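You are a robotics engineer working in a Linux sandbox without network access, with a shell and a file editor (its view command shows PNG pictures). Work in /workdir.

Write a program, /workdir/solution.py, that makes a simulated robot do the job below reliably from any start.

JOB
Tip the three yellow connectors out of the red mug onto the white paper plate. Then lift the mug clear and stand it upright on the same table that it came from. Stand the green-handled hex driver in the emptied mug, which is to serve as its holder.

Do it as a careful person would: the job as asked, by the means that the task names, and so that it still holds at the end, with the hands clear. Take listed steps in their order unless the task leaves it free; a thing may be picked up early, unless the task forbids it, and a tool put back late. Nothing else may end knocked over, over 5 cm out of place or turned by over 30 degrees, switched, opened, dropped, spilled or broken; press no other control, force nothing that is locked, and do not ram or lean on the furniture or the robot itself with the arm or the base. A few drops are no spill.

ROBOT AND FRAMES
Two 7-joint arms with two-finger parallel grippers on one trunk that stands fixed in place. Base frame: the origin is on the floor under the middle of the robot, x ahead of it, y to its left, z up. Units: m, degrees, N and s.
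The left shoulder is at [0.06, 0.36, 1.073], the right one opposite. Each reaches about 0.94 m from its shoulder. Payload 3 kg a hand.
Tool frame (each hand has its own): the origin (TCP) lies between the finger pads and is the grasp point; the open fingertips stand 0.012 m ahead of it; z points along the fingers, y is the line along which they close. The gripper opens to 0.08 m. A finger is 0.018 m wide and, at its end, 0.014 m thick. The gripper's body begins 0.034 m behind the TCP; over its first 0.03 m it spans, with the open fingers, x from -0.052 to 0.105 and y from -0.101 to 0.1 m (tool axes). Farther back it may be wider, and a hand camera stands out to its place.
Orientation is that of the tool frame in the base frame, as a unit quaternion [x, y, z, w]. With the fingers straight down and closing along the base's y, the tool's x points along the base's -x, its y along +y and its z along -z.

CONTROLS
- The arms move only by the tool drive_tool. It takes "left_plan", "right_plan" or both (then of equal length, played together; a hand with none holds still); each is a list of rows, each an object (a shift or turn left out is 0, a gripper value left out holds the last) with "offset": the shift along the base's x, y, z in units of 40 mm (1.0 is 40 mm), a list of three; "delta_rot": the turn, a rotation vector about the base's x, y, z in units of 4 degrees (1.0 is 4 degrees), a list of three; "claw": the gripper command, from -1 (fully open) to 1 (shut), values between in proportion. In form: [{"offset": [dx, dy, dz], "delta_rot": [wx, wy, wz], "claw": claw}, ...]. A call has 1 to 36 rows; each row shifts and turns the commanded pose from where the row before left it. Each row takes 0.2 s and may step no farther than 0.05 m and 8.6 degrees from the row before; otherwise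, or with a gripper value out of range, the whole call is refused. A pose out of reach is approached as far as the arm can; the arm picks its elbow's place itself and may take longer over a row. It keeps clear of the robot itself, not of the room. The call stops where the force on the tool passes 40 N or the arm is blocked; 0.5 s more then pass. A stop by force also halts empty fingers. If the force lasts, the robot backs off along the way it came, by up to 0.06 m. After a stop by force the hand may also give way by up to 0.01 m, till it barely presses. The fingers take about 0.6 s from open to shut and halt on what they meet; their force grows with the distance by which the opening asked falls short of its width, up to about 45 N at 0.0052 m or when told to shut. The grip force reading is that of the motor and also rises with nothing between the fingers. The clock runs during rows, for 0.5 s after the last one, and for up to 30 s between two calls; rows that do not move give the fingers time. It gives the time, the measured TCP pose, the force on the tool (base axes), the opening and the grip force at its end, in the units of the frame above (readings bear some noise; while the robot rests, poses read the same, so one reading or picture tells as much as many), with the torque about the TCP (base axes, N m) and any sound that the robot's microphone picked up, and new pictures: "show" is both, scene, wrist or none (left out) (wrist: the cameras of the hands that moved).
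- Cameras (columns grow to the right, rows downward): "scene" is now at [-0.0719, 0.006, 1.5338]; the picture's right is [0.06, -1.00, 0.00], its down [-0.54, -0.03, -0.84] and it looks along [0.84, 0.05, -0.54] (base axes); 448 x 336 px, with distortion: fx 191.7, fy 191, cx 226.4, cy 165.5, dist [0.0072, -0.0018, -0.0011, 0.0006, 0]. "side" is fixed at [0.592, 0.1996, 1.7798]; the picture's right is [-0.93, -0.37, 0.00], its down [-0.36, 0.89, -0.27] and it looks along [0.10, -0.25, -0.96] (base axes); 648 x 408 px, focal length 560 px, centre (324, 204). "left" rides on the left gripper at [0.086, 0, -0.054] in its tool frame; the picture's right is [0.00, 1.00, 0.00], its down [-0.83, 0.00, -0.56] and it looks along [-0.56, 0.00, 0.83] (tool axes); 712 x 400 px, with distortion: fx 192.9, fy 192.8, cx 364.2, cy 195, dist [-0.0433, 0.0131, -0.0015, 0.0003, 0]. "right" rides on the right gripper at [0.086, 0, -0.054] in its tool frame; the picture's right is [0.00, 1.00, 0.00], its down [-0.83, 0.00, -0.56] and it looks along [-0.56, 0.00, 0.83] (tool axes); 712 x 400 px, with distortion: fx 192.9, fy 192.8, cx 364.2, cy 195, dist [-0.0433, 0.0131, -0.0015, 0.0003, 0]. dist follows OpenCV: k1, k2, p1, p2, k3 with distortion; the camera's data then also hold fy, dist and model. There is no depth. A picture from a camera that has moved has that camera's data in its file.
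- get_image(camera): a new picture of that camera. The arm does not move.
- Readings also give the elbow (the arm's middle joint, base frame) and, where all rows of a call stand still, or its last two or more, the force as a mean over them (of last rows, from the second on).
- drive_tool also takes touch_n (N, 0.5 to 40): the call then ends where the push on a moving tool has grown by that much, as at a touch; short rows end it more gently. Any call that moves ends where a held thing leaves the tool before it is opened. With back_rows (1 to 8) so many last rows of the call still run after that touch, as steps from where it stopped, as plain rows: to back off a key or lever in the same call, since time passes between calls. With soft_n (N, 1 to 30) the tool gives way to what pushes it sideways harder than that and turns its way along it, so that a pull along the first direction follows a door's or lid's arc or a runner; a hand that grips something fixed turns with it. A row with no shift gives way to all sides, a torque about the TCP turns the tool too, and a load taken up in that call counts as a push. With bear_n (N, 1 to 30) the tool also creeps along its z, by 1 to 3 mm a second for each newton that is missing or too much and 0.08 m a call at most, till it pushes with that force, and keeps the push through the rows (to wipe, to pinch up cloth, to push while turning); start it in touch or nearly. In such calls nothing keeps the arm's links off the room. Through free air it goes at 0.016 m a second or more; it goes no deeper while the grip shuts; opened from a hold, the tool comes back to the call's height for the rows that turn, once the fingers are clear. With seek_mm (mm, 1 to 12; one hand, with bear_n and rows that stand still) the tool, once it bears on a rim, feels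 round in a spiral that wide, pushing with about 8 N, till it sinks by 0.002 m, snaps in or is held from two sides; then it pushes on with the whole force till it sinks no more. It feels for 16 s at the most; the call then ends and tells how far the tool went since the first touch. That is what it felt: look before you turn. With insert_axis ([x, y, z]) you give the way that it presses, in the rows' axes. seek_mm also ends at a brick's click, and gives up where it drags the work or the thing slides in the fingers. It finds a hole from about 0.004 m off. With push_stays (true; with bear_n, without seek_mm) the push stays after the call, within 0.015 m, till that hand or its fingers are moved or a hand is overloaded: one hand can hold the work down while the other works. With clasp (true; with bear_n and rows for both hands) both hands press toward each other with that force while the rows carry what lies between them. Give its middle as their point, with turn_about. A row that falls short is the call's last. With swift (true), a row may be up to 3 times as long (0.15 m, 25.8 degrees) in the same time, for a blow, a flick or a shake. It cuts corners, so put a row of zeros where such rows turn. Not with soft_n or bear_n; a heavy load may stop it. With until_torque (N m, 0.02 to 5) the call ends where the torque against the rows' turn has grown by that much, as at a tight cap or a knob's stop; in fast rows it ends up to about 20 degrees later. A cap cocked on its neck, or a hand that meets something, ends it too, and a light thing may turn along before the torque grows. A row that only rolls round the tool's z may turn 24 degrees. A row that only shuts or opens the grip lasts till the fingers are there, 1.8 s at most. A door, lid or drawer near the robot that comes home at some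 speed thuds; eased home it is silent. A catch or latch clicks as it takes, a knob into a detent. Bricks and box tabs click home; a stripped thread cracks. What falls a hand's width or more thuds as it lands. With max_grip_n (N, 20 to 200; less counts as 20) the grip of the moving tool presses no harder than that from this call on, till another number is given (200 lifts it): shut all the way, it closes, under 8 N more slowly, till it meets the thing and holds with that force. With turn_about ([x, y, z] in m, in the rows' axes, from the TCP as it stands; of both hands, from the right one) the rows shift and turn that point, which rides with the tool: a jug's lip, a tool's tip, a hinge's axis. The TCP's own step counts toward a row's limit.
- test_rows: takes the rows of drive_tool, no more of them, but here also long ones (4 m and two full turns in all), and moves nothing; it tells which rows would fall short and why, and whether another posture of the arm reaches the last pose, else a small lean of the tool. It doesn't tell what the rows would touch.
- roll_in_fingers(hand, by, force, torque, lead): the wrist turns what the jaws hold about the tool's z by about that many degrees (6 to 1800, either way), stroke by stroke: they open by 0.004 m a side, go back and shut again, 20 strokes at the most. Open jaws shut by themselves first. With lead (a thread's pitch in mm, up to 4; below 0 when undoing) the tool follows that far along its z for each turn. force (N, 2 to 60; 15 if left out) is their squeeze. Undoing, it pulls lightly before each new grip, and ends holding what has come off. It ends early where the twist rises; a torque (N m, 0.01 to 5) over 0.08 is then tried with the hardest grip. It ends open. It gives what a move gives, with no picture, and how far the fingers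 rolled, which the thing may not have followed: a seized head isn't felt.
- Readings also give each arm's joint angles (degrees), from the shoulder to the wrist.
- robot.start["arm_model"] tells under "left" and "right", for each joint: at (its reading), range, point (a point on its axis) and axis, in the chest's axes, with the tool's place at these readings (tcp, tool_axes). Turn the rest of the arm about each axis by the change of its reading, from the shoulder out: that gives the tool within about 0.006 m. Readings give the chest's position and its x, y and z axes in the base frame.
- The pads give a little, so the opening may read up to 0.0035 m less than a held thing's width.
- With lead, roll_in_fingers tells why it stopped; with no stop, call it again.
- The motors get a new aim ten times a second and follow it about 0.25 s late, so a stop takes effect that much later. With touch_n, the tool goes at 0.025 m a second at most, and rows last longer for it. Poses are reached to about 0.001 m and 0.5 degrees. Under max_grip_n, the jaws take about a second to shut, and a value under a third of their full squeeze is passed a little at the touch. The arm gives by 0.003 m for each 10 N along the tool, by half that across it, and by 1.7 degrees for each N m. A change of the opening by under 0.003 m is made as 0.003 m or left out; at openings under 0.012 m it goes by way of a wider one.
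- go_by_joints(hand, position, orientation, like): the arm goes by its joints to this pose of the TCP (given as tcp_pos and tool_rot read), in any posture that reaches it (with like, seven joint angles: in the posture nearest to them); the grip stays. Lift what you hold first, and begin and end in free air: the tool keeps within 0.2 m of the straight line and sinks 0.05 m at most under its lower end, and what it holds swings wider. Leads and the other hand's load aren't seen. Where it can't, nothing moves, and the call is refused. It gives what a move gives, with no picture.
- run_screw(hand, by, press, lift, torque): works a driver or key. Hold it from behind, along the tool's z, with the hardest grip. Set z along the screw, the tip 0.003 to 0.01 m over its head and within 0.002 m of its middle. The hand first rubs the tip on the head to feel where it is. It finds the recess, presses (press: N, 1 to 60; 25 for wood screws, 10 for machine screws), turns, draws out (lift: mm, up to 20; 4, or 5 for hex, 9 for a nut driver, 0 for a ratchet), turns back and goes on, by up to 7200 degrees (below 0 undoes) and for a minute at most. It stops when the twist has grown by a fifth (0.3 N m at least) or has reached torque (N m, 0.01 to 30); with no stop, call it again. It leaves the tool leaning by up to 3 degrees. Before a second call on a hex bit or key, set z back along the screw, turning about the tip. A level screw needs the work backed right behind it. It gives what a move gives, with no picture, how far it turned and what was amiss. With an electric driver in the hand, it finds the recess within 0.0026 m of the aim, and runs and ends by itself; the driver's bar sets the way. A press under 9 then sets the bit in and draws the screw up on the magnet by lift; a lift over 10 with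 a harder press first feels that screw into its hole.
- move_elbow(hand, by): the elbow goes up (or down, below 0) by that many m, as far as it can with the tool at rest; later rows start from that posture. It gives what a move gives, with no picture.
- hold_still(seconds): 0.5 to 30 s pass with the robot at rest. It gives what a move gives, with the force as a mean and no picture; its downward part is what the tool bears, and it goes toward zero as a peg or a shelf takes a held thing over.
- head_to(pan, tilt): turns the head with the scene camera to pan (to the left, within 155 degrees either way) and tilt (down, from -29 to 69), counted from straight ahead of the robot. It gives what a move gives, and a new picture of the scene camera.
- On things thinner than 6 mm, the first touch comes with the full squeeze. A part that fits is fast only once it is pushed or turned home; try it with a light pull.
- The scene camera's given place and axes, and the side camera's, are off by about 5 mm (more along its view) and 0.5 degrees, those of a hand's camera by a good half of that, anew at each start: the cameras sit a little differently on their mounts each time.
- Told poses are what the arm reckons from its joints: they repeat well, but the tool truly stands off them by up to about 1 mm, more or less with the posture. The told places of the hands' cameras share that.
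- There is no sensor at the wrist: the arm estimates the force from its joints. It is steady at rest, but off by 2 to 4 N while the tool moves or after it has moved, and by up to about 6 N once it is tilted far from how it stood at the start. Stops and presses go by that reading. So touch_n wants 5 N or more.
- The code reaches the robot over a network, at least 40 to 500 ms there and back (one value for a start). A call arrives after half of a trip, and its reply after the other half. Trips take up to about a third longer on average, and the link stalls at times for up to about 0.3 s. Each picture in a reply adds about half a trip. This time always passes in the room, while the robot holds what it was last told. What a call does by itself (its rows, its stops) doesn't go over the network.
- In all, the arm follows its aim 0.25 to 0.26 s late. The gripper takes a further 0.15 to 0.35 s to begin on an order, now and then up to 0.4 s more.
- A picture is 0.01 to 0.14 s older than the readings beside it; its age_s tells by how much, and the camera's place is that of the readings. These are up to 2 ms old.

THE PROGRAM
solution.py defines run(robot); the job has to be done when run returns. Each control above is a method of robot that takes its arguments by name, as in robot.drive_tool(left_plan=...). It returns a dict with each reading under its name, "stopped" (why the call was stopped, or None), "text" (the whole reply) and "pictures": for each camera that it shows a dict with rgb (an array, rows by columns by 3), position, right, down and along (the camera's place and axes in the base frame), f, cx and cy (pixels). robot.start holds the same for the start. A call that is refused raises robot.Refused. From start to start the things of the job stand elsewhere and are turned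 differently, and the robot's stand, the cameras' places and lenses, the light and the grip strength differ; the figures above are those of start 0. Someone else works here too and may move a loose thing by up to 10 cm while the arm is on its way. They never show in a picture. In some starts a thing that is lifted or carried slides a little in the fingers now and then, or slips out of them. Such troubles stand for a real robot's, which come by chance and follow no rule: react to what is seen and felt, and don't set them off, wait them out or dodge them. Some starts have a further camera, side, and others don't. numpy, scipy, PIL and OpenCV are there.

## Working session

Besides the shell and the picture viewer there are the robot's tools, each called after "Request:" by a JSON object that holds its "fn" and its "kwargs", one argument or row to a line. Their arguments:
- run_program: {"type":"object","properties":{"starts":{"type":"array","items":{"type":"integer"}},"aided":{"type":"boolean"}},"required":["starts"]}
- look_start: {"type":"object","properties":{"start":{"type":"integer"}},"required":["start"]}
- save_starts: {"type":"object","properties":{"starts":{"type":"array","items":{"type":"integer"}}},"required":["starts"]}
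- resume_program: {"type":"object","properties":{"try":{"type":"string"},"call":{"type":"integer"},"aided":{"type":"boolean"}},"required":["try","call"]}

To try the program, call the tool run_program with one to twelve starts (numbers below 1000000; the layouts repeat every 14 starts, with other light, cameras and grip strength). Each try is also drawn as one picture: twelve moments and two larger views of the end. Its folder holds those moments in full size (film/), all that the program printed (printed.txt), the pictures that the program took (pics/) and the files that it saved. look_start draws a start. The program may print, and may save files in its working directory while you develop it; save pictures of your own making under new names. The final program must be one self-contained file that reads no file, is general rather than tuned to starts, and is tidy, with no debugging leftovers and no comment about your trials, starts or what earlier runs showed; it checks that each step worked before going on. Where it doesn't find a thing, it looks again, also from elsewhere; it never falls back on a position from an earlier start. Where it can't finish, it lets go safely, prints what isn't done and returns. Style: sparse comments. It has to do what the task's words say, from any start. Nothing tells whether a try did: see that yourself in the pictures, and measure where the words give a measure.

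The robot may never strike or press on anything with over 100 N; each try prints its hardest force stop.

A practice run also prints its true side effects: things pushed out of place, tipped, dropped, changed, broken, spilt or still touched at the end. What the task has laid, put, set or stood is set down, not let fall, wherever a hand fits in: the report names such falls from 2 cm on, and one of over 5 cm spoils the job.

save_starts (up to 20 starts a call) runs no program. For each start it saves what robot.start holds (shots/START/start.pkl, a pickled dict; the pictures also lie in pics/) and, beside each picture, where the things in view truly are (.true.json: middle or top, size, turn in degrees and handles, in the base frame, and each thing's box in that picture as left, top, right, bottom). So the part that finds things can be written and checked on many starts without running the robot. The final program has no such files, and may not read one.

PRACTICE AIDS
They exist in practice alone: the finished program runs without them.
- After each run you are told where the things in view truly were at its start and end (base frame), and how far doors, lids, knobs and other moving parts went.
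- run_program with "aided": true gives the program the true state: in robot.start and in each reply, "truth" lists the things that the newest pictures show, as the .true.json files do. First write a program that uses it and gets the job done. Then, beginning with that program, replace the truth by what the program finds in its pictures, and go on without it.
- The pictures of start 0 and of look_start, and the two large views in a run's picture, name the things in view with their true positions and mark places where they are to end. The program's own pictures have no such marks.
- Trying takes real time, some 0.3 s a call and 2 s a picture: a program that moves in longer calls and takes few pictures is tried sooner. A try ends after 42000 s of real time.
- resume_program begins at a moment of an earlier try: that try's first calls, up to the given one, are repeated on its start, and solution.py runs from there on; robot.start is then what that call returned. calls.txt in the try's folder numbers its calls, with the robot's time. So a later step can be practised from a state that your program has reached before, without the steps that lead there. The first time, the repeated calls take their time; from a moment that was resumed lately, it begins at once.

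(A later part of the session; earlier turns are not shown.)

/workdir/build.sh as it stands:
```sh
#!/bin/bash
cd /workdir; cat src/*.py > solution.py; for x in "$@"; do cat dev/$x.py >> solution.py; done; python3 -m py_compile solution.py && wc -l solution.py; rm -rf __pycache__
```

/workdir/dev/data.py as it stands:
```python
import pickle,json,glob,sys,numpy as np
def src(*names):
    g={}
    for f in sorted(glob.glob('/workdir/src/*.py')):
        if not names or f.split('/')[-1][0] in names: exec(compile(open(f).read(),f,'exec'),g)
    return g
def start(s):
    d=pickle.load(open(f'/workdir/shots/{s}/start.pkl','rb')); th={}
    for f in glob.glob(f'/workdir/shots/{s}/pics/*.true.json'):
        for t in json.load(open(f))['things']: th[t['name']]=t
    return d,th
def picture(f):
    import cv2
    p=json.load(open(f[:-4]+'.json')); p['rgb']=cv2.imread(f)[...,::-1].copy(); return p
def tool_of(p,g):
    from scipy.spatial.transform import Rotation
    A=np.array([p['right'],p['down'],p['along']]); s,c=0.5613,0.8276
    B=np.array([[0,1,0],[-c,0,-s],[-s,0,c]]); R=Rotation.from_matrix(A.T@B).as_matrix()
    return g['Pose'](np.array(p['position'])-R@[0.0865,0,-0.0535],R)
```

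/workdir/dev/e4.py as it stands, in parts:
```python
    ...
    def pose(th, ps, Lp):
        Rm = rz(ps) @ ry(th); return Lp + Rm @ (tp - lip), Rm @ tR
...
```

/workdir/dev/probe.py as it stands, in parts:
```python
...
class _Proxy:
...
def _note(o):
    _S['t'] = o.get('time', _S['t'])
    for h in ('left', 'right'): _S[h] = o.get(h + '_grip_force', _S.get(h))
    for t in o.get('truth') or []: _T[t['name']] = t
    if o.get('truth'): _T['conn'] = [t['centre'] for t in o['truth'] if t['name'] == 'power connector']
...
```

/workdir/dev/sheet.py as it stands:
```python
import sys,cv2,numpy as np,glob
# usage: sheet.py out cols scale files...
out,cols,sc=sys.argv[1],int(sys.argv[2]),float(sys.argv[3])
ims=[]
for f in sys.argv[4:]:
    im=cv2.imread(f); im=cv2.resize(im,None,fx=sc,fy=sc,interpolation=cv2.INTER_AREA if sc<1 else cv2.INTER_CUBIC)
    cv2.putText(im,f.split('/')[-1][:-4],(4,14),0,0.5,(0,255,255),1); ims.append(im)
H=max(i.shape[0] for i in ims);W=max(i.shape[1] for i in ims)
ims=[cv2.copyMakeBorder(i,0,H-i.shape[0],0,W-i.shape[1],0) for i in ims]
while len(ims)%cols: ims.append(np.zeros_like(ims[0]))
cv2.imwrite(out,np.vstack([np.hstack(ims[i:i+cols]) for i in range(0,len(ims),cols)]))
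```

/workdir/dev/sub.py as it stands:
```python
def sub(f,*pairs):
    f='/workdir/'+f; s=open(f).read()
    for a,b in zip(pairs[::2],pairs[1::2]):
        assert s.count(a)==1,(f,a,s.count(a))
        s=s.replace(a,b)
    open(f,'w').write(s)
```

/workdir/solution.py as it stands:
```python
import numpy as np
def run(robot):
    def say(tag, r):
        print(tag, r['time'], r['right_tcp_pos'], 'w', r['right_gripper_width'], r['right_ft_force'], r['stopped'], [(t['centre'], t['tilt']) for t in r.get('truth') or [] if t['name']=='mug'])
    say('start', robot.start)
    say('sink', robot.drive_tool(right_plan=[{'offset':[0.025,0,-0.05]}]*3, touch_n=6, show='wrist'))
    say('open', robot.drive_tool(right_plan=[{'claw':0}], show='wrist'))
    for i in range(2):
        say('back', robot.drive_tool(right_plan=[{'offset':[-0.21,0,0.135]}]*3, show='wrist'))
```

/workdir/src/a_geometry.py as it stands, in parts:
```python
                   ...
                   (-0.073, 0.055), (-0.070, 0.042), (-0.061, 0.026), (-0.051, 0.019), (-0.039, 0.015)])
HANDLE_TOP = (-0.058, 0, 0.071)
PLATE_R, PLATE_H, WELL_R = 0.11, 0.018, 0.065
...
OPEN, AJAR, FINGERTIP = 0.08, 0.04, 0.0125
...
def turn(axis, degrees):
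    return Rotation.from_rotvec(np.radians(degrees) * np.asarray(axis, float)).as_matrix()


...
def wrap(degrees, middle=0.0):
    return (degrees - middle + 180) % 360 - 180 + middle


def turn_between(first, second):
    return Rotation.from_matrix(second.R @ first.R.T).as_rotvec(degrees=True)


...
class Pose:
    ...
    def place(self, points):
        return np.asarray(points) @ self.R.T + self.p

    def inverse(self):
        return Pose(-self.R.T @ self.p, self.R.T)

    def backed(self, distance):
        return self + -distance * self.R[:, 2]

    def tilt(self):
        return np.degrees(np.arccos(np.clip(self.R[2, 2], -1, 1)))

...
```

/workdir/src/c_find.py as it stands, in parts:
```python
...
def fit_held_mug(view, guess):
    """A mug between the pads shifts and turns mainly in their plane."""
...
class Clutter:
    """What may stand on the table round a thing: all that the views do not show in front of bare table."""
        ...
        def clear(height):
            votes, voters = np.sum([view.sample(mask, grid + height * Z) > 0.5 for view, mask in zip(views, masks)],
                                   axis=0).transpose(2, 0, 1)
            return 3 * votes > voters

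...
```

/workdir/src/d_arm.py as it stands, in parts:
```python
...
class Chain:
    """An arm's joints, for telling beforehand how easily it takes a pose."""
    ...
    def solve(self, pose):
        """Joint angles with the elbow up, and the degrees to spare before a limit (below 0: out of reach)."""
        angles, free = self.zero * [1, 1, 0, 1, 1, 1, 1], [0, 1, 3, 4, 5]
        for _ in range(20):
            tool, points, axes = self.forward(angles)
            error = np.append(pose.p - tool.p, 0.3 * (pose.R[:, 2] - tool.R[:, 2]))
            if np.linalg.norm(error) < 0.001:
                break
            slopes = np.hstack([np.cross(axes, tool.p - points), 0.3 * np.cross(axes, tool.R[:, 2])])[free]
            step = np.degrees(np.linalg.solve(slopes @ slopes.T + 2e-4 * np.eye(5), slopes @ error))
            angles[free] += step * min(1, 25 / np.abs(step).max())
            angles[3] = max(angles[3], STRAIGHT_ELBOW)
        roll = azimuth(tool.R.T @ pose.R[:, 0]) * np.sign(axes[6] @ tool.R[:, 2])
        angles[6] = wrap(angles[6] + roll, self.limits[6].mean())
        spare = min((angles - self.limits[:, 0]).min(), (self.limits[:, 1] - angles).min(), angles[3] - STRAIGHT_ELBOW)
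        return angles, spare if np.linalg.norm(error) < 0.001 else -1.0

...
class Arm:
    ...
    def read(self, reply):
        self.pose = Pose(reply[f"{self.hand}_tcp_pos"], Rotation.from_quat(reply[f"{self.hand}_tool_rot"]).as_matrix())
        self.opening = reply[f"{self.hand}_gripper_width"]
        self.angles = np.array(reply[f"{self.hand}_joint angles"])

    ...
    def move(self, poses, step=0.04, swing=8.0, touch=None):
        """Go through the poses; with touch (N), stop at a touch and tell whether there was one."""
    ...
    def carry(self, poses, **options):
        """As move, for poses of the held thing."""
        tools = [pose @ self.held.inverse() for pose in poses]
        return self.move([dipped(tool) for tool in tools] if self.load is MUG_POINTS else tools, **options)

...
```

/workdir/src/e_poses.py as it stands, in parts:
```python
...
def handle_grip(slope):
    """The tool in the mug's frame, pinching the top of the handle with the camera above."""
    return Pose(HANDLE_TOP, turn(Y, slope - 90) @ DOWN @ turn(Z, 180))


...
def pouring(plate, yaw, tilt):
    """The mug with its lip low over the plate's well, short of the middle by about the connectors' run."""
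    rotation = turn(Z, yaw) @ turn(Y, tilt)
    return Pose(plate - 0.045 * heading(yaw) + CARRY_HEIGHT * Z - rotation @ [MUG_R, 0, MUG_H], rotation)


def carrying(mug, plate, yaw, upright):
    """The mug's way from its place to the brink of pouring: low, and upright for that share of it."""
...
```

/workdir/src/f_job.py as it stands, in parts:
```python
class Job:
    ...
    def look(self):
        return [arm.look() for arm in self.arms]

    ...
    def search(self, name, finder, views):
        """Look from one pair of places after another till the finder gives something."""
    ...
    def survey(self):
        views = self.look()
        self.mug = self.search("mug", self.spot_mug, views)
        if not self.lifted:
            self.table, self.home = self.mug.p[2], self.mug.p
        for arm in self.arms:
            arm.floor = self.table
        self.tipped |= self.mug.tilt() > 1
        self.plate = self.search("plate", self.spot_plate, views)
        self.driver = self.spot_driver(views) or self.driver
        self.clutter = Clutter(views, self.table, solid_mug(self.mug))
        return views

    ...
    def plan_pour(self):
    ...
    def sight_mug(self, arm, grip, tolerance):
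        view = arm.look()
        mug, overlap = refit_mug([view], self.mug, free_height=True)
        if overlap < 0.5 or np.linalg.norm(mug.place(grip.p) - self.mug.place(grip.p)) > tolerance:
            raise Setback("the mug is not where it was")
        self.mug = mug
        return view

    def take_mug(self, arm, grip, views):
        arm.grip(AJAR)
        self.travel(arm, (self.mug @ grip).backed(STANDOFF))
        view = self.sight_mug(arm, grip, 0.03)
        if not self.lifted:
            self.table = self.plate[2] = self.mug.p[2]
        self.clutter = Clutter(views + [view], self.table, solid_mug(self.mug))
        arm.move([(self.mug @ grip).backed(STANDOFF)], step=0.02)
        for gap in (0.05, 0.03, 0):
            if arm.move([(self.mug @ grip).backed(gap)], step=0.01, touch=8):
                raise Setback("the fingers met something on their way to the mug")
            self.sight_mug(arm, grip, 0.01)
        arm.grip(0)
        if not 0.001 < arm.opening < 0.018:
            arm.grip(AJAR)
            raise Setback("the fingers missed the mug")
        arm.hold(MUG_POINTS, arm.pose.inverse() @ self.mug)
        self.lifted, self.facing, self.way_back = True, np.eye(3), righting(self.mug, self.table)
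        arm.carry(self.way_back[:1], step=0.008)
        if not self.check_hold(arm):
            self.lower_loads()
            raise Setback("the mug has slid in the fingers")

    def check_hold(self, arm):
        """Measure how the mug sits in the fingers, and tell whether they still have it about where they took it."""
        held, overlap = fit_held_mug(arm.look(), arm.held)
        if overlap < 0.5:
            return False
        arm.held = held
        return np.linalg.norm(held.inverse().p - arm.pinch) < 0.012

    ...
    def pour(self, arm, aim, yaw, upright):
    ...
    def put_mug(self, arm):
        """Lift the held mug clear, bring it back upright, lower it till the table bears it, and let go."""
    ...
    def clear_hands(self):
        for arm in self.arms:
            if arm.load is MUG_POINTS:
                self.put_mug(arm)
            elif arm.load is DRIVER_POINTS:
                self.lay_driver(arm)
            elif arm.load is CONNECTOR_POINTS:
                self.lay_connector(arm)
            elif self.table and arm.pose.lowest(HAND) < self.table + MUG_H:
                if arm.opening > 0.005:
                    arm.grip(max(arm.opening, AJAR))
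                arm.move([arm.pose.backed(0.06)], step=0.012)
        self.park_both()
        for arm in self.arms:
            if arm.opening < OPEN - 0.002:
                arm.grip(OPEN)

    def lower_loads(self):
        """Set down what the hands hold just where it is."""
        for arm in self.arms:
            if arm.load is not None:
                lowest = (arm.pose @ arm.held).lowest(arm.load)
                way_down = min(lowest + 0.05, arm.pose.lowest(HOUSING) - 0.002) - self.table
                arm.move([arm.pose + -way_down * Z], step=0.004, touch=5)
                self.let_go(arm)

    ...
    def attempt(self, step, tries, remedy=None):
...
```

```bash
cd /workdir && cat > dev/t_swing3.py <<'E'
import sys,time,re; sys.path.insert(0,'dev')
from data import *
g=src(); globals().update(g)
for f in sorted(glob.glob(f'runs/{sys.argv[1]}_start*/log.txt')):
    L=open(f).read()
    w=re.search(r'take_mug table \S+ w (\S+) force (\S+)',L)
    out=[]
    for l in L.split('\n'):
        if 'pour done' in l: break
        m=re.search(r'fit_held_mug ov (\S+) tcp in mug (\[[^\]]*\]).*?tilt (\d+)',l)
        if m: t=eval(m.group(2)); out.append(f"{m.group(3)}({t[0]},{t[2]})")
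    print(f[5:17],w and w.group(2),' '.join(out))
E
python3 dev/t_swing3.py 025; python3 dev/t_swing3.py 021;  python3 dev/t_swing3.py 015; grep -h "take_mug table" runs/01[135]_*/log.txt | head -3
```

```text
025_start137 22.2 3(-59,74) 7(-59,74) 46(-60,74) 95(-60,73) 102(-60,72) 103(-60,72) 120(-60,72)
025_start145 36.3 3(-59,73) 1(-59,74) 46(-60,73) 95(-60,71) 102(-59,71) 111(-59,71) 120(-59,71)
025_start146 29.2 2(-59,73) 1(-59,74) 47(-61,73) 95(-60,71) 102(-60,71) 111(-60,71) 120(-60,71)
025_start147 30.8 3(-58,73) 1(-58,73) 47(-60,72) 95(-60,71) 102(-59,71) 111(-59,71) 120(-59,71)
025_start148 44.7 3(-58,72) 17(-63,74) 47(-64,75) 94(-63,75) 102(-64,75) 109(-64,76) 121(-63,74)
025_start149 43.4 2(-60,73) 1(-59,74) 47(-60,74) 95(-60,72) 102(-60,71) 111(-59,72) 120(-60,72)
025_start150 39.8 2(-58,72) 0(-58,72) 46(-59,73) 95(-58,71) 102(-57,70) 111(-58,71) 117(-59,74)
025_start151 20.9 3(-58,73) 1(-59,74) 47(-60,74) 93(-58,71) 93(-60,75) 114(-59,72) 121(-54,105)
025_start152 24.6 2(-59,72) 0(-59,72) 46(-60,72) 95(-59,72) 102(-59,70) 111(-59,71) 120(-59,71)
025_start153 23.0 3(-59,73) 0(-58,73) 48(-59,73) 95(-59,71) 102(-59,72) 111(-59,71) 120(-59,71)
025_start154 22.0 2(-59,70) 0(-59,70) 61(-63,78) 64(-62,81) 36(-60,72) 26(-61,73) 2(-59,72) 0(-59,73) 46(-60,73) 95(-59,70) 100(-59,71) 111(-59,70) 119(-60,71)
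025_start155 25.1 2(-59,74) 2(-59,76) 47(-60,75) 92(-60,76) 103(-60,76) 110(-60,77) 121(-60,76)
021_start132 None 1(-66,74) 2(-65,73) 51(-67,74) 95(-66,72) 102(-66,73) 111(-66,72) 120(-65,71)
021_start135 None 2(-65,70) 3(-66,74) 12(-66,75) 47(-67,75) 95(-67,74) 102(-67,75) 111(-67,74) 120(-67,73)
021_start136 None 2(-66,72) 0(-66,72) 46(-66,72) 95(-65,70) 102(-65,70) 111(-65,71) 120(-65,70)
021_start137 None 15(-65,71) 1(37,85) 0(37,85) 15(-65,73) 7(-66,75) 49(-67,75) 95(-67,74) 102(-67,74) 110(-67,73) 118(-67,72)
021_start138 None 1(-66,73) 2(-66,73) 48(-66,72) 95(-66,71) 102(-65,71) 111(-65,71) 120(-65,70)
021_start139 None 9(-65,70) 3(-64,70) 47(-66,71) 95(-65,69) 102(-64,69) 111(-65,69) 120(-65,69)
021_start140 None 3(-65,70) 0(-65,70) 46(-66,70) 94(-66,67) 102(-65,69) 111(-65,69) 120(-64,68)
021_start141 None 2(-65,73) 2(-65,73) 54(-67,73) 94(-66,73) 102(-66,72) 111(-65,72) 121(-65,71)
021_start142 None 2(-66,72) 1(-66,71) 46(-67,71) 94(-67,70) 103(-66,70) 111(-66,70) 120(-66,69)
021_start143 None 6(-65,74) 7(-66,74) 47(-67,75) 95(-67,74) 102(-67,73) 111(-67,73) 120(-66,73)
021_start144 None 12(-66,73) 3(-66,73) 48(-68,72) 94(-68,73) 102(-67,72) 111(-66,72) 121(-66,71)
021_start145 None 2(-61,90) 16(-64,90) 53(-67,90) 68(-63,133) 74(-63,134) 84(-63,133) 89(-59,142) 110(-65,129) 87(-61,136) 112(-60,128) 111(-55,136)
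015_start124 None 2(-66,72) 3(-66,73) 54(-68,72) 94(-67,72) 102(-67,73) 111(-67,72) 120(-66,71)
015_start125 None 2(-65,72) 5(-65,72) 46(-66,72) 95(-66,70) 102(-66,71) 111(-66,71) 120(-66,71)
015_start126 None 15(-67,74) 6(-67,73) 48(-68,74) 96(-68,74) 102(-68,73) 110(-68,74) 118(-68,73)
015_start127 None 3(-65,70) 1(-65,70) 46(-66,70) 96(-65,69) 102(-64,67) 111(-64,68) 120(-64,69)
015_start128 None 3(-66,72) 1(-66,71) 46(-67,71) 95(-65,71) 102(-65,69) 111(-65,69) 120(-65,69)
015_start129 None 6(-65,73) 2(-65,74) 48(-66,74) 94(-66,73) 103(-66,72) 111(-66,73) 120(-66,72)
015_start130 None 2(-65,73) 1(-65,74) 46(-66,75) 96(-66,73) 102(-66,72) 111(-66,72) 120(-65,72)
015_start131 None 2(-65,74) 0(-66,74) 46(-67,74) 95(-66,73) 102(-65,73) 111(-65,72) 120(-65,72)
015_start132 None 1(-66,72) 1(-66,72)
015_start133 None 1(-66,72) 1(-66,72) 46(-67,73) 95(-66,70) 102(-66,71) 111(-66,70) 120(-66,70)
015_start134 None 1(-66,73) 0(-65,73) 46(-67,74) 95(-66,71) 102(-67,72) 111(-66,73) 120(-66,72)
015_start135 None 
22s c11 take_mug table 0.7365 w 0.0137 
19s c11 take_mug table 0.7392 w 0.0138 
19s c11 take_mug table 0.7379 w 0.0137 
```

```bash
cd /workdir && cp -r src dev/src_v3 && python3 - <<'E'
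import sys; sys.path.insert(0,'dev')
from sub import sub
sub('src/a_geometry.py','HANDLE_TOP = (-0.058, 0, 0.071)','HANDLE_TOP, HANDLE_LOOP = (-0.058, 0, 0.071), (-0.054, 0, 0.06)')
sub('src/f_job.py','''        if not self.lifted:
            self.table = self.plate[2] = self.mug.p[2]
        self.clutter = Clutter(views + [view]''','''        self.clutter = Clutter(views + [view]''',
'''        for gap in (0.05, 0.03, 0):
''','''        for gap in (0.05, 0.03, 0, 0):
''',
'''            self.sight_mug(arm, grip, 0.01)
        arm.grip(0)
        if not 0.001 < arm.opening < 0.018:
            arm.grip(AJAR)
''','''            self.sight_mug(arm, grip, 0.01)
        if not self.lifted:
            self.table = self.plate[2] = self.mug.p[2]
        arm.grip(0)
        if not 0.001 < arm.opening < 0.018:
''',
'''                if arm.opening > 0.005:
                    arm.grip''','''                if arm.opening > 0.002 or self.unhook(arm):
                    arm.grip''',
'''    def lower_loads(self):''','''    def unhook(self, arm):
        """Tell whether the shut fingers are in the handle's loop, and if so, sink them till the mug stands free."""
        held, overlap = fit_held_mug(arm.look(), handle_grip(33).inverse())
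        mug = arm.pose @ held
        if overlap < 0.6 or mug.tilt() > 45 or np.linalg.norm(held.inverse().p - HANDLE_LOOP) > 0.018:
            return False
        free = np.append(mug.place(HANDLE_LOOP)[:2], self.table + HANDLE_LOOP[2])
        arm.move([Pose(free, arm.pose.R)], step=0.003, touch=6)
        return True

    def lower_loads(self):''')
E
cat > dev/grips2.py <<'E'

def run(robot):
    _note(robot.start); robot = _Proxy(robot)
    job = Job(robot)
    for h in ('left', 'right'): robot.drive_tool(**{h + '_plan': [{'claw': -1}]}, max_grip_n=20)
    rec = []
    _c = Job.check_hold
    def check(s, arm):
        r = _c(s, arm); t = arm.held.inverse().p
        rec.append(f"{turn_between(ref[0], arm.held)[1]:.0f}" + ('' if r else '!')); rec2.append(_mm(t)[::2]); return r
    Job.check_hold = check
    ref, rec2 = [None], []
    k = int(robot.start['left_tcp_pos'][0] * 1e4) % len(CANDS)
    for x, z in CANDS[k:] + CANDS[:k]:
        globals()['HANDLE_TOP'] = (x, 0, z); rec.clear(); rec2.clear()
        def cycle():
            views = job.survey()
            plan = job.mug.tilt() < 1 and job.plan_pour()
            if not plan: return
            arm, grip, aim, yaw, upright = plan
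            ref[0] = grip.inverse()
            job.take_mug(arm, grip, views)
            w = arm.opening
            job.pour(arm, aim, yaw, upright)
            arm.carry([pouring(job.plate + aim, yaw, 128)], step=0.005, swing=0.9); job.check_hold(arm)
            LOG(f"GRIP {x} {z} force {_S[arm.hand]} w {w} swings {' '.join(rec)} tcp {rec2[0]} {rec2[2]} {rec2[-1]}")
            job.put_mug(arm); job.clear_hands()
        if not job.attempt(cycle, 1, job.recover):
            LOG(f"GRIP {x} {z} failed swings {' '.join(rec)} tcp {rec2}")
            job.survey()
            if job.mug.tilt() > 1: return
CANDS = [(-0.058, 0.071), (-0.060, 0.072), (-0.062, 0.071), (-0.058, 0.074), (-0.061, 0.074), (-0.060, 0.070), (-0.063, 0.073)]
E
./build.sh probe grips2
```

```text
1357 solution.py
```

Request:
{"fn": "run_program", "kwargs": {
  "starts": [146,147,149,153,155]
}}

```text
start 146: the program ran to its end; ended at 594 s after 337 calls; force stops 0; side effects: none; picture: runs/030_start146/film.png
truly, at the start (base frame, m): mug middle [0.642, 0.02, 0.787], turned 180.0 degrees; paper plate middle [0.685, -0.198, 0.749], turned 99.0 degrees; power connector middle [0.646, 0.012, 0.751], turned 0.0 degrees; power connector middle [0.674, 0.012, 0.751], turned 0.0 degrees; power connector middle [0.66, 0.035, 0.751], turned 0.0 degrees; second window-side table top top [0.925, 0.363, 0.74], turned -88.0 degrees; hex driver middle [0.608, 0.324, 0.748], turned -62.0 degrees; tool pouch middle [0.887, -0.027, 0.791], turned 90.0 degrees
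truly, at the end (base frame, m): mug middle [0.631, 0.02, 0.787], turned -178.0 degrees; paper plate middle [0.686, -0.197, 0.749], turned 100.0 degrees; power connector middle [0.715, -0.252, 0.749], turned -146.0 degrees; power connector middle [0.661, -0.241, 0.753], turned 55.0 degrees; power connector middle [0.659, -0.196, 0.749], turned -6.0 degrees; second window-side table top top [0.925, 0.363, 0.74], turned -88.0 degrees; hex driver middle [0.608, 0.324, 0.748], turned -62.0 degrees; slim can middle [0.782, 0.516, 0.807], turned 55.0 degrees
Setback: the mug has slid in the fingers

start 147: the program ran to its end; ended at 454 s after 295 calls; force stops 0; side effects: none; picture: runs/030_start147/film.png
truly, at the start (base frame, m): mug middle [0.642, 0.02, 0.787], turned 180.0 degrees; paper plate middle [0.68, -0.243, 0.749], turned -83.0 degrees; power connector middle [0.646, 0.012, 0.751], turned 0.0 degrees; power connector middle [0.674, 0.012, 0.751], turned 0.0 degrees; power connector middle [0.66, 0.035, 0.751], turned 0.0 degrees; second window-side table top top [0.925, 0.363, 0.74], turned -88.0 degrees; hex driver middle [0.754, 0.215, 0.748], turned -124.0 degrees
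truly, at the end (base frame, m): mug middle [0.643, 0.021, 0.787], turned 180.0 degrees; paper plate middle [0.68, -0.244, 0.749], turned -83.0 degrees; power connector middle [0.699, -0.253, 0.749], turned 110.0 degrees; power connector middle [0.7, -0.227, 0.749], turned -15.0 degrees; power connector middle [0.661, -0.214, 0.749], turned 84.0 degrees; second window-side table top top [0.925, 0.363, 0.74], turned -88.0 degrees; hex driver middle [0.754, 0.215, 0.748], turned -124.0 degrees; slim can middle [0.782, 0.516, 0.807], turned 55.0 degrees
Setback: the mug has slid in the fingers
Setback: the mug is not where it was

start 149: the program ran to its end; ended at 489 s after 320 calls; force stops 0; side effects: none; picture: runs/030_start149/film.png
truly, at the start (base frame, m): mug middle [0.642, 0.07, 0.787], turned 180.0 degrees; paper plate middle [0.662, -0.206, 0.749], turned 4.0 degrees; power connector middle [0.646, 0.062, 0.751], turned 0.0 degrees; power connector middle [0.674, 0.062, 0.751], turned 0.0 degrees; power connector middle [0.66, 0.085, 0.751], turned 0.0 degrees; second window-side table top top [0.925, 0.413, 0.74], turned -88.0 degrees; hex driver middle [0.79, 0.397, 0.748], turned 42.0 degrees
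truly, at the end (base frame, m): mug middle [0.64, 0.067, 0.787], turned -176.0 degrees; paper plate middle [0.666, -0.202, 0.749], turned 7.0 degrees; power connector middle [0.647, -0.239, 0.749], turned -157.0 degrees; power connector middle [0.666, -0.227, 0.753], turned 117.0 degrees; power connector middle [0.648, -0.221, 0.753], turned -115.0 degrees; second window-side table top top [0.925, 0.413, 0.74], turned -88.0 degrees; hex driver middle [0.79, 0.397, 0.748], turned 42.0 degrees; slim can middle [0.782, 0.566, 0.807], turned 55.0 degrees
Setback: the mug has slid in the fingers

start 153: the program ran to its end; ended at 440 s after 295 calls; force stops 0; side effects: none; picture: runs/030_start153/film.png
truly, at the start (base frame, m): mug middle [0.642, 0.02, 0.787], turned 180.0 degrees; paper plate middle [0.678, -0.297, 0.749], turned 165.0 degrees; power connector middle [0.646, 0.012, 0.751], turned 0.0 degrees; power connector middle [0.674, 0.012, 0.751], turned 0.0 degrees; power connector middle [0.66, 0.035, 0.751], turned 0.0 degrees; second window-side table top top [0.925, 0.363, 0.74], turned -88.0 degrees; hex driver middle [0.742, 0.219, 0.748], turned 40.0 degrees
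truly, at the end (base frame, m): mug middle [0.709, 0.02, 0.787], turned -178.0 degrees; paper plate middle [0.678, -0.297, 0.749], turned 165.0 degrees; power connector middle [0.656, -0.315, 0.749], turned -69.0 degrees; power connector middle [0.671, -0.311, 0.749], turned 111.0 degrees; power connector middle [0.675, -0.272, 0.749], turned 35.0 degrees; second window-side table top top [0.925, 0.363, 0.74], turned -88.0 degrees; hex driver middle [0.742, 0.219, 0.748], turned 40.0 degrees; slim can middle [0.782, 0.516, 0.807], turned 55.0 degrees
Setback: it slipped out of the fingers
Setback: it slipped out of the fingers

start 155: the program ran to its end; ended at 96 s after 63 calls; force stops 0; side effects: none; picture: runs/030_start155/film.png
truly, at the start (base frame, m): mug middle [0.642, -0.03, 0.787], turned 180.0 degrees; paper plate middle [0.735, -0.366, 0.749], turned 95.0 degrees; power connector middle [0.646, -0.038, 0.751], turned 0.0 degrees; power connector middle [0.674, -0.038, 0.751], turned 0.0 degrees; power connector middle [0.66, -0.015, 0.751], turned 0.0 degrees; second window-side table top top [0.925, 0.313, 0.74], turned -88.0 degrees; hex driver middle [0.762, 0.095, 0.748], turned 143.0 degrees
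truly, at the end (base frame, m): mug middle [0.636, -0.032, 0.787], turned -178.0 degrees; paper plate middle [0.735, -0.366, 0.749], turned 95.0 degrees; power connector middle [0.752, -0.419, 0.749], turned 53.0 degrees; power connector middle [0.721, -0.376, 0.749], turned 147.0 degrees; power connector middle [0.69, -0.356, 0.753], turned 52.0 degrees; second window-side table top top [0.925, 0.313, 0.74], turned -88.0 degrees; hex driver middle [0.762, 0.095, 0.748], turned 143.0 degrees; slim can middle [0.782, 0.466, 0.807], turned 55.0 degrees; slim can middle [0.876, 0.541, 0.807], turned 13.0 degrees
```

```bash
cd /workdir; for r in runs/030_*; do echo $r; grep -h GRIP $r/log.txt | cut -c1-230; done; tail -12 runs/030_start155/log.txt | cut -c1-220
```

```text
runs/030_start146
58s c35 GRIP -0.062 0.071 force 18.5 w 0.0139 swings -6 -8 -8 -8 -8 -8 -4 1 tcp [-62, 74] [-64, 75] [-63, 71]
162s c91 GRIP -0.058 0.074 failed swings 3 3 3 3! 3! 3! 10 -11 -12 tcp [[-59, 76], [-60, 77], [-61, 76], [-61, 76], [-61, 76], [-61, 76], [-61, 77], [-61, 75], [-61, 75]]
214s c125 GRIP -0.061 0.074 force 17.3 w 0.0139 swings 1 1 1 1 1 1 1 2 tcp [-61, 76] [-63, 77] [-62, 75]
298s c173 GRIP -0.06 0.07 force 17.0 w 0.0139 swings -6 -16 -18 -19 -18 -17 -15 13 tcp [-61, 73] [-64, 73] [-64, 71]
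382s c221 GRIP -0.063 0.073 force 18.5 w 0.0139 swings -6 -7 -8 -8 -8 -8 -9 -7 tcp [-64, 75] [-66, 75] [-64, 73]
467s c271 GRIP -0.058 0.071 force 17.5 w 0.0139 swings -0 -3 -3 -3 -4 -3 -1 -1! tcp [-59, 74] [-61, 74] [-60, 72]
556s c319 GRIP -0.06 0.072 force 17.2 w 0.0139 swings -8 -8 -8 -9 -8 -7 -8 -8! tcp [-60, 74] [-62, 75] [-61, 73]
runs/030_start147
50s c35 GRIP -0.062 0.071 force 21.1 w 0.0139 swings -7 -8 -9 -9 -9 -8 -6 -1 tcp [-63, 74] [-64, 74] [-62, 71]
141s c91 GRIP -0.058 0.074 failed swings 2 2 3 3! 3! 3! -11 -12 -12 tcp [[-59, 76], [-59, 75], [-60, 77], [-60, 77], [-60, 77], [-60, 77], [-62, 76], [-62, 76], [-62, 75]]
185s c125 GRIP -0.061 0.074 force 20.3 w 0.0139 swings 3 2 3 2 2 2 1 1 tcp [-61, 77] [-63, 77] [-62, 74]
231s c149 GRIP -0.06 0.07 failed swings  tcp []
275s c183 GRIP -0.063 0.073 force 20.8 w 0.0139 swings 2 2 2 1 1 1 1 1 tcp [-62, 75] [-64, 75] [-63, 73]
347s c231 GRIP -0.058 0.071 force 18.7 w 0.0139 swings 2 2 2 1 0 1 1 1! tcp [-59, 74] [-60, 74] [-59, 72]
424s c279 GRIP -0.06 0.072 force 19.1 w 0.0139 swings 1 0 1 -1 -0 1 4 7 tcp [-61, 75] [-62, 76] [-63, 77]
runs/030_start149
40s c26 GRIP -0.063 0.073 failed swings -7! tcp [[-63, 92]]
84s c60 GRIP -0.058 0.071 force 18.1 w 0.014 swings 1 -11 -11 -10 -11 -10 -9 -9 tcp [-59, 73] [-60, 74] [-60, 73]
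158s c110 GRIP -0.06 0.072 force 17.7 w 0.014 swings -8 -8 -8 -8 -8 -8 -7 31 tcp [-60, 74] [-60, 74] [-63, 72]
232s c156 GRIP -0.062 0.071 force 19.6 w 0.014 swings -0 -9 -10 -11 -11 -11 -9 -3 tcp [-63, 74] [-65, 75] [-63, 71]
312s c206 GRIP -0.058 0.074 force 16.7 w 0.014 swings 2 2 2 31 31! 31! 31! 31! tcp [-59, 76] [-60, 76] [-63, 78]
386s c254 GRIP -0.061 0.074 force 20.2 w 0.014 swings 2 2 -1 -2 -2 -2 -2 -2 tcp [-61, 75] [-63, 76] [-62, 73]
459s c302 GRIP -0.06 0.07 force 17.8 w 0.014 swings -12 -13 -33 -36 -37 -36 -22 -15 tcp [-62, 75] [-62, 72] [-63, 70]
runs/030_start153
50s c35 GRIP -0.061 0.074 force 19.2 w 0.014 swings 2 1 1 0 0 0 1 3 tcp [-62, 76] [-62, 76] [-62, 74]
123s c83 GRIP -0.06 0.07 force 19.1 w 0.014 swings 2 2 2 1 1 1 1 2 tcp [-61, 72] [-62, 71] [-61, 70]
188s c124 GRIP -0.063 0.073 failed swings -1 -4 tcp [[-63, 75], [-63, 75]]
230s c158 GRIP -0.058 0.071 force 18.7 w 0.014 swings 1 1 0 -1 -1 -1 -0 3 tcp [-59, 73] [-60, 74] [-61, 74]
303s c206 GRIP -0.06 0.072 force 18.1 w 0.014 swings 2 2 -13 -15 -14 -14 -13 -11 tcp [-61, 74] [-61, 74] [-62, 73]
365s c245 GRIP -0.062 0.071 failed swings 2 tcp [[-62, 74]]
408s c279 GRIP -0.058 0.074 force 18.2 w 0.014 swings 0 -0 -3 6 6 6 7 16 tcp [-60, 76] [-64, 77] [-67, 81]
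runs/030_start155
55s c37 GRIP -0.063 0.073 force 20.9 w 0.0141 swings -12 -16 -18 -19 -19 -19 5 22 tcp [-63, 74] [-66, 76] [-65, 72]
90s c59 spot_driver [783, 78, 750] yaw 143 tilt -0 
90s c59 plan_pour None 
90s c61 refit_mug ov 0.86 [654, -33, 742] yaw 3 tilt 0 
90s c61 spot_mug [654, -33, 742] yaw 3 tilt 0 
90s c61 find_plate [734, -365, 742] score 0.66 
90s c61 spot_driver [783, 78, 750] yaw 143 tilt -0 
90s c61 plan_pour None 
90s c63 refit_mug ov 0.86 [654, -33, 742] yaw 3 tilt 0 
90s c63 spot_mug [654, -33, 742] yaw 3 tilt 0 
90s c63 find_plate [734, -365, 742] score 0.67 
90s c63 spot_driver [783, 78, 750] yaw 143 tilt -0 
90s c63 plan_pour None 
```

```bash
cd /workdir && grep -n "plan_pour\|spot_mug\|find_plate" runs/030_start155/log.txt | head -12 | cut -c1-200; head -8 runs/025_start155/log.txt | cut -c1-200; cat > dev/t_reach.py <<'E'
import sys; sys.path.insert(0,'dev')
from data import *
g=src(); globals().update(g)
d,th=start(1)
ch=Chain(d,'right'); print(ch.limits.tolist())
mug=Pose((0.654,-0.033,0.742),turn(Z,3)); plate=np.array([0.734,-0.365,0.742])
for aim in (0,-0.04):
  for slope in (33,42,25):
    for yaw in (-90,-105,-75):
      for up in (0.5,0.25,0):
        grip=handle_grip(slope); P=plate+aim*X
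        way=[mug]+carrying(mug,P,yaw,up)+[pouring(P,yaw,130)]
        r=[ch.solve(m@grip) for m in way]
        k=int(np.argmin([s for _,s in r]))
        if up==0.5: print(aim,slope,yaw,up,[round(s) for _,s in r],np.round(r[k][0]))
E
python3 dev/t_reach.py
```

```text
2:2s c4 spot_mug [660, -31, 740] yaw 1 tilt 0 
3:2s c4 find_plate [734, -365, 740] score 0.69 
5:2s c4 plan_pour None 
7:2s c6 spot_mug [661, -31, 740] yaw 1 tilt 0 
8:2s c6 find_plate [734, -365, 740] score 0.68 
10:8s c8 plan_pour ('right', 'p [-63, 0, 73] z [ 0.74  0.   -0.67] x [0.67 0.   0.74]', (array([0., 0., 0.]), -90, 0.5)) 
18:28s c23 find_plate [734, -363, 742] score 0.58 
20:32s c25 find_plate [734, -359, 742] score 0.63 
42:90s c55 spot_mug [654, -33, 742] yaw 3 tilt 0 
43:90s c55 find_plate [734, -365, 742] score 0.66 
45:90s c55 plan_pour None 
47:90s c57 spot_mug [654, -33, 742] yaw 3 tilt 0 
0s c2 search_mug ov 0.85 [660, -31, 741] yaw 1 tilt 0 
0s c2 spot_mug [660, -31, 741] yaw 1 tilt 0 
0s c2 find_plate [734, -365, 741] score 0.69 
0s c2 spot_driver [783, 75, 750] yaw 144 tilt -0 
0s c2 plan_pour None 
0s c2 free_spot [-10, 0, 0] 
0s c2 empty_mug SETBACK no arm can tip the mug over the plate
7s c4 clear_hands done 
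[[-164.0, 164.0], [-99.0, 99.0], [-164.0, 164.0], [6.0, 174.0], [-164.0, 164.0], [-33.0, 179.0], [-209.0, 119.0]]
0 33 -90 0.5 [-16, 36, 49, 55, 59, 63, 67, 66, 63, 60, 44] [  46.   50.    0.  118.   50.  -49. -191.]
0 33 -105 0.5 [-16, 36, 52, 58, 63, 59, 62, 61, 60, 61, 52] [  46.   50.    0.  118.   50.  -49. -191.]
0 33 -75 0.5 [-16, 36, 46, 53, 54, 56, 59, 65, 65, 58, 29] [  46.   50.    0.  118.   50.  -49. -191.]
0 42 -90 0.5 [42, 46, 55, 56, 59, 63, 67, 66, 61, 58, 40] [ -18.   59.    0.   76.   72.   97. -137.]
0 42 -105 0.5 [42, 46, 56, 58, 63, 61, 63, 61, 60, 60, 49] [  32.   33.    0.  116. -122.   25.  -36.]
0 42 -75 0.5 [42, 46, 54, 54, 55, 56, 59, 68, 63, 55, 20] [ -18.   73.    0.   50.   64.  112. -131.]
0 25 -90 0.5 [-25, -24, 43, 54, 58, 62, 66, 66, 64, 61, 48] [  46.   55.    0.  116.   47.  -58. -187.]
0 25 -105 0.5 [-25, -24, 46, 57, 62, 57, 61, 61, 60, 62, 55] [  46.   55.    0.  116.   47.  -58. -187.]
0 25 -75 0.5 [-25, -24, 40, 50, 54, 56, 59, 64, 67, 61, 34] [  46.   55.    0.  116.   47.  -58. -187.]
-0.04 33 -90 0.5 [-16, 36, 49, 53, 55, 59, 61, 64, 69, 66, 51] [  46.   50.    0.  118.   50.  -49. -191.]
-0.04 33 -105 0.5 [-16, 36, 52, 56, 60, 62, 66, 67, 67, 67, 57] [  46.   50.    0.  118.   50.  -49. -191.]
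-0.04 33 -75 0.5 [-16, 36, 46, 51, 51, 52, 53, 57, 66, 64, 42] [  46.   50.    0.  118.   50.  -49. -191.]
-0.04 42 -90 0.5 [42, 46, 54, 54, 56, 59, 60, 65, 68, 64, 46] [  32.   33.    0.  116. -122.   25.  -36.]
-0.04 42 -105 0.5 [42, 46, 55, 56, 60, 64, 67, 67, 66, 66, 54] [  32.   33.    0.  116. -122.   25.  -36.]
-0.04 42 -75 0.5 [42, 46, 53, 52, 52, 52, 53, 59, 69, 61, 37] [ -18.   62.    0.   69.   61.  109. -139.]
-0.04 25 -90 0.5 [-25, -24, 44, 52, 55, 60, 62, 64, 68, 67, 54] [  46.   55.    0.  116.   47.  -58. -187.]
-0.04 25 -105 0.5 [-25, -24, 46, 55, 61, 59, 65, 67, 67, 66, 61] [  46.   55.    0.  116.   47.  -58. -187.]
-0.04 25 -75 0.5 [-25, -24, 41, 50, 51, 52, 53, 56, 63, 67, 47] [  46.   55.    0.  116.   47.  -58. -187.]
```

```bash
cd /workdir && ls runs/030_start155/*.png; python3 dev/sheet.py view/a.png 3 1.0 runs/030_start155/clutter002.png runs/030_start155/clutter051.png runs/025_start155/clutter002.png 2>&1 | tail -1; ls runs/030_start155/pics | tail -12
```

```text
runs/030_start155/clutter004.png
runs/030_start155/clutter006.png
runs/030_start155/clutter011.png
runs/030_start155/clutter055.png
runs/030_start155/clutter057.png
runs/030_start155/clutter059.png
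runs/030_start155/clutter061.png
runs/030_start155/clutter063.png
runs/030_start155/film.png

070_left.json
070_left.png
071_right.json
071_right.png
072_left.json
072_left.png
074_right.json
074_right.png
075_left.json
075_left.png
076_right.json
076_right.png
```

```bash
cd /workdir && python3 - <<'E'
import sys; sys.path.insert(0,'dev')
from sub import sub
sub('src/d_arm.py','''        angles, free = self.zero * [1, 1, 0, 1, 1, 1, 1], [0, 1, 3, 4, 5]
        for _ in range(20):''','''        angles, spare = self.converge(pose, self.zero * [1, 1, 0, 1, 1, 1, 1])
        if angles[5] < 0:
            flipped = np.append(angles[:4], [angles[4] + 180, -angles[5], angles[6]])
            return max((angles, spare), self.converge(pose, flipped), key=lambda solution: solution[1])
        return angles, spare

    def converge(self, pose, angles):
        free = [0, 1, 3, 4, 5]
        for _ in range(20):''',
'''        angles[6] = wrap(angles[6] + roll, self.limits[6].mean())
''','''        angles[4], angles[6] = wrap(angles[4]), wrap(angles[6] + roll, self.limits[6].mean())
''')
E
cat > dev/t_reach2.py <<'E'
import sys; sys.path.insert(0,'dev')
from data import *
g=src(); globals().update(g)
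rng=np.random.default_rng(0)
for s in (1,5,9):
  d,th=start(s)
  for hand,side in (('right',-1),('left',1)):
    ch=Chain(d,hand); n=0; old=new=best=0; miss=[]
    for _ in range(400):
        mug=Pose((rng.uniform(0.57,0.78),rng.uniform(-0.13,0.17),0.74),turn(Z,rng.uniform(-30,30)))
        p=(mug@handle_grip(rng.choice([25,33,42]))).backed(rng.choice([0,0.075]))
        a=ch.converge(p,ch.zero*[1,1,0,1,1,1,1])[1]; b=ch.solve(p)
        c=max(ch.converge(p,np.array([-side*20,30,0,115,j5,j6,0.]))[1] for j5 in (-130,-60,0,60,130) for j6 in (30,90))
        old+=a>8; new+=b[1]>8; best+=c>8
        if c>8>=b[1]: miss.append((np.round(b[0]).tolist(),round(c)))
    print(s,hand,old,new,best,miss[:2])
E
python3 dev/t_reach2.py
```

```text
1 right 231 327 327 []
1 left 293 312 312 []
5 right 253 338 338 []
5 left 232 321 321 []
9 right 272 343 343 []
9 left 239 321 321 []
```

```bash
cd /workdir; grep -n "fit_held\|SETBACK" runs/030_start146/log.txt | sed -n 9,28p | cut -c1-120; ls runs/030_start146/pics/*right.png | sed -n 18,48p | xargs -n1 basename | tr '\n' ' '; sed -i 's/^CANDS = .*/CANDS = [(-0.061, 0.074), (-0.063, 0.075), (-0.061, 0.076), (-0.0625, 0.0765), (-0.0595, 0.075), (-0.062, 0.074)]/' dev/grips2.py; ./build.sh probe grips2
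```

```text
25:60s c37 fit_held_mug ov 0.76 tcp in mug [-63, 4, 71] [685, -98, 866] yaw 89 tilt 123 
26:64s c39 fit_held_mug ov 0.76 tcp in mug [-64, 2, 74] [675, -59, 816] yaw -86 tilt 69 
27:68s c41 fit_held_mug ov 0.78 tcp in mug [-63, 2, 74] [669, -58, 798] yaw -56 tilt 24 
28:71s c43 fit_held_mug ov 0.80 tcp in mug [-63, 2, 74] [674, -56, 783] yaw -46 tilt 1 
31:75s c45 fit_held_mug ov 0.84 tcp in mug [-63, 2, 74] [654, 18, 770] yaw -0 tilt 5 
46:114s c69 fit_held_mug ov 0.78 tcp in mug [-59, 0, 76] [654, 16, 770] yaw -8 tilt 2 
49:118s c71 fit_held_mug ov 0.77 tcp in mug [-60, 2, 77] [667, -39, 770] yaw -38 tilt 0 
51:122s c73 fit_held_mug ov 0.75 tcp in mug [-61, 1, 76] [672, -64, 795] yaw -70 tilt 47 
52:127s c75 fit_held_mug ov 0.37 tcp in mug [-50, 8, 129] [697, -15, 802] yaw -88 tilt 82 (1.0)
53:127s c75 pour SETBACK the mug has slid in the fingers
54:130s c77 fit_held_mug ov 0.39 tcp in mug [-68, 7, 170] [692, 44, 846] yaw 87 tilt 99 (1.1)
55:134s c79 fit_held_mug ov 0.41 tcp in mug [-73, 15, 140] [660, 26, 823] yaw 1 tilt 88 (1.2)
56:139s c81 fit_held_mug ov 0.69 tcp in mug [-61, 2, 77] [674, -70, 801] yaw -58 tilt 16 
57:141s c83 fit_held_mug ov 0.85 tcp in mug [-61, 1, 75] [655, -33, 772] yaw -49 tilt 21 
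60:145s c85 fit_held_mug ov 0.83 tcp in mug [-61, -1, 75] [659, 17, 773] yaw -2 tilt 1 
80:188s c111 fit_held_mug ov 0.78 tcp in mug [-61, 2, 76] [660, 17, 769] yaw 3 tilt 1 
83:192s c113 fit_held_mug ov 0.78 tcp in mug [-62, 2, 77] [669, -39, 770] yaw -33 tilt 1 
85:197s c115 fit_held_mug ov 0.78 tcp in mug [-63, 2, 77] [672, -64, 794] yaw -67 tilt 47 
86:201s c117 fit_held_mug ov 0.81 tcp in mug [-62, 2, 75] [685, -57, 817] yaw 93 tilt 95 
87:203s c119 fit_held_mug ov 0.79 tcp in mug [-62, 2, 75] [686, -62, 829] yaw 90 tilt 102 
051_right.png 053_right.png 056_right.png 066_right.png 072_right.png 075_right.png 078_right.png 080_right.png 082_right.png 086_right.png 088_right.png 091_right.png 093_right.png 096_right.png 098_right.png 101_right.png 103_right.png 105_right.png 115_right.png 117_right.png 122_right.png 125_right.png 127_right.png 129_right.png 132_right.png 135_right.png 137_right.png 140_right.png 142_right.png 144_right.png 146_right.png 1364 solution.py
```

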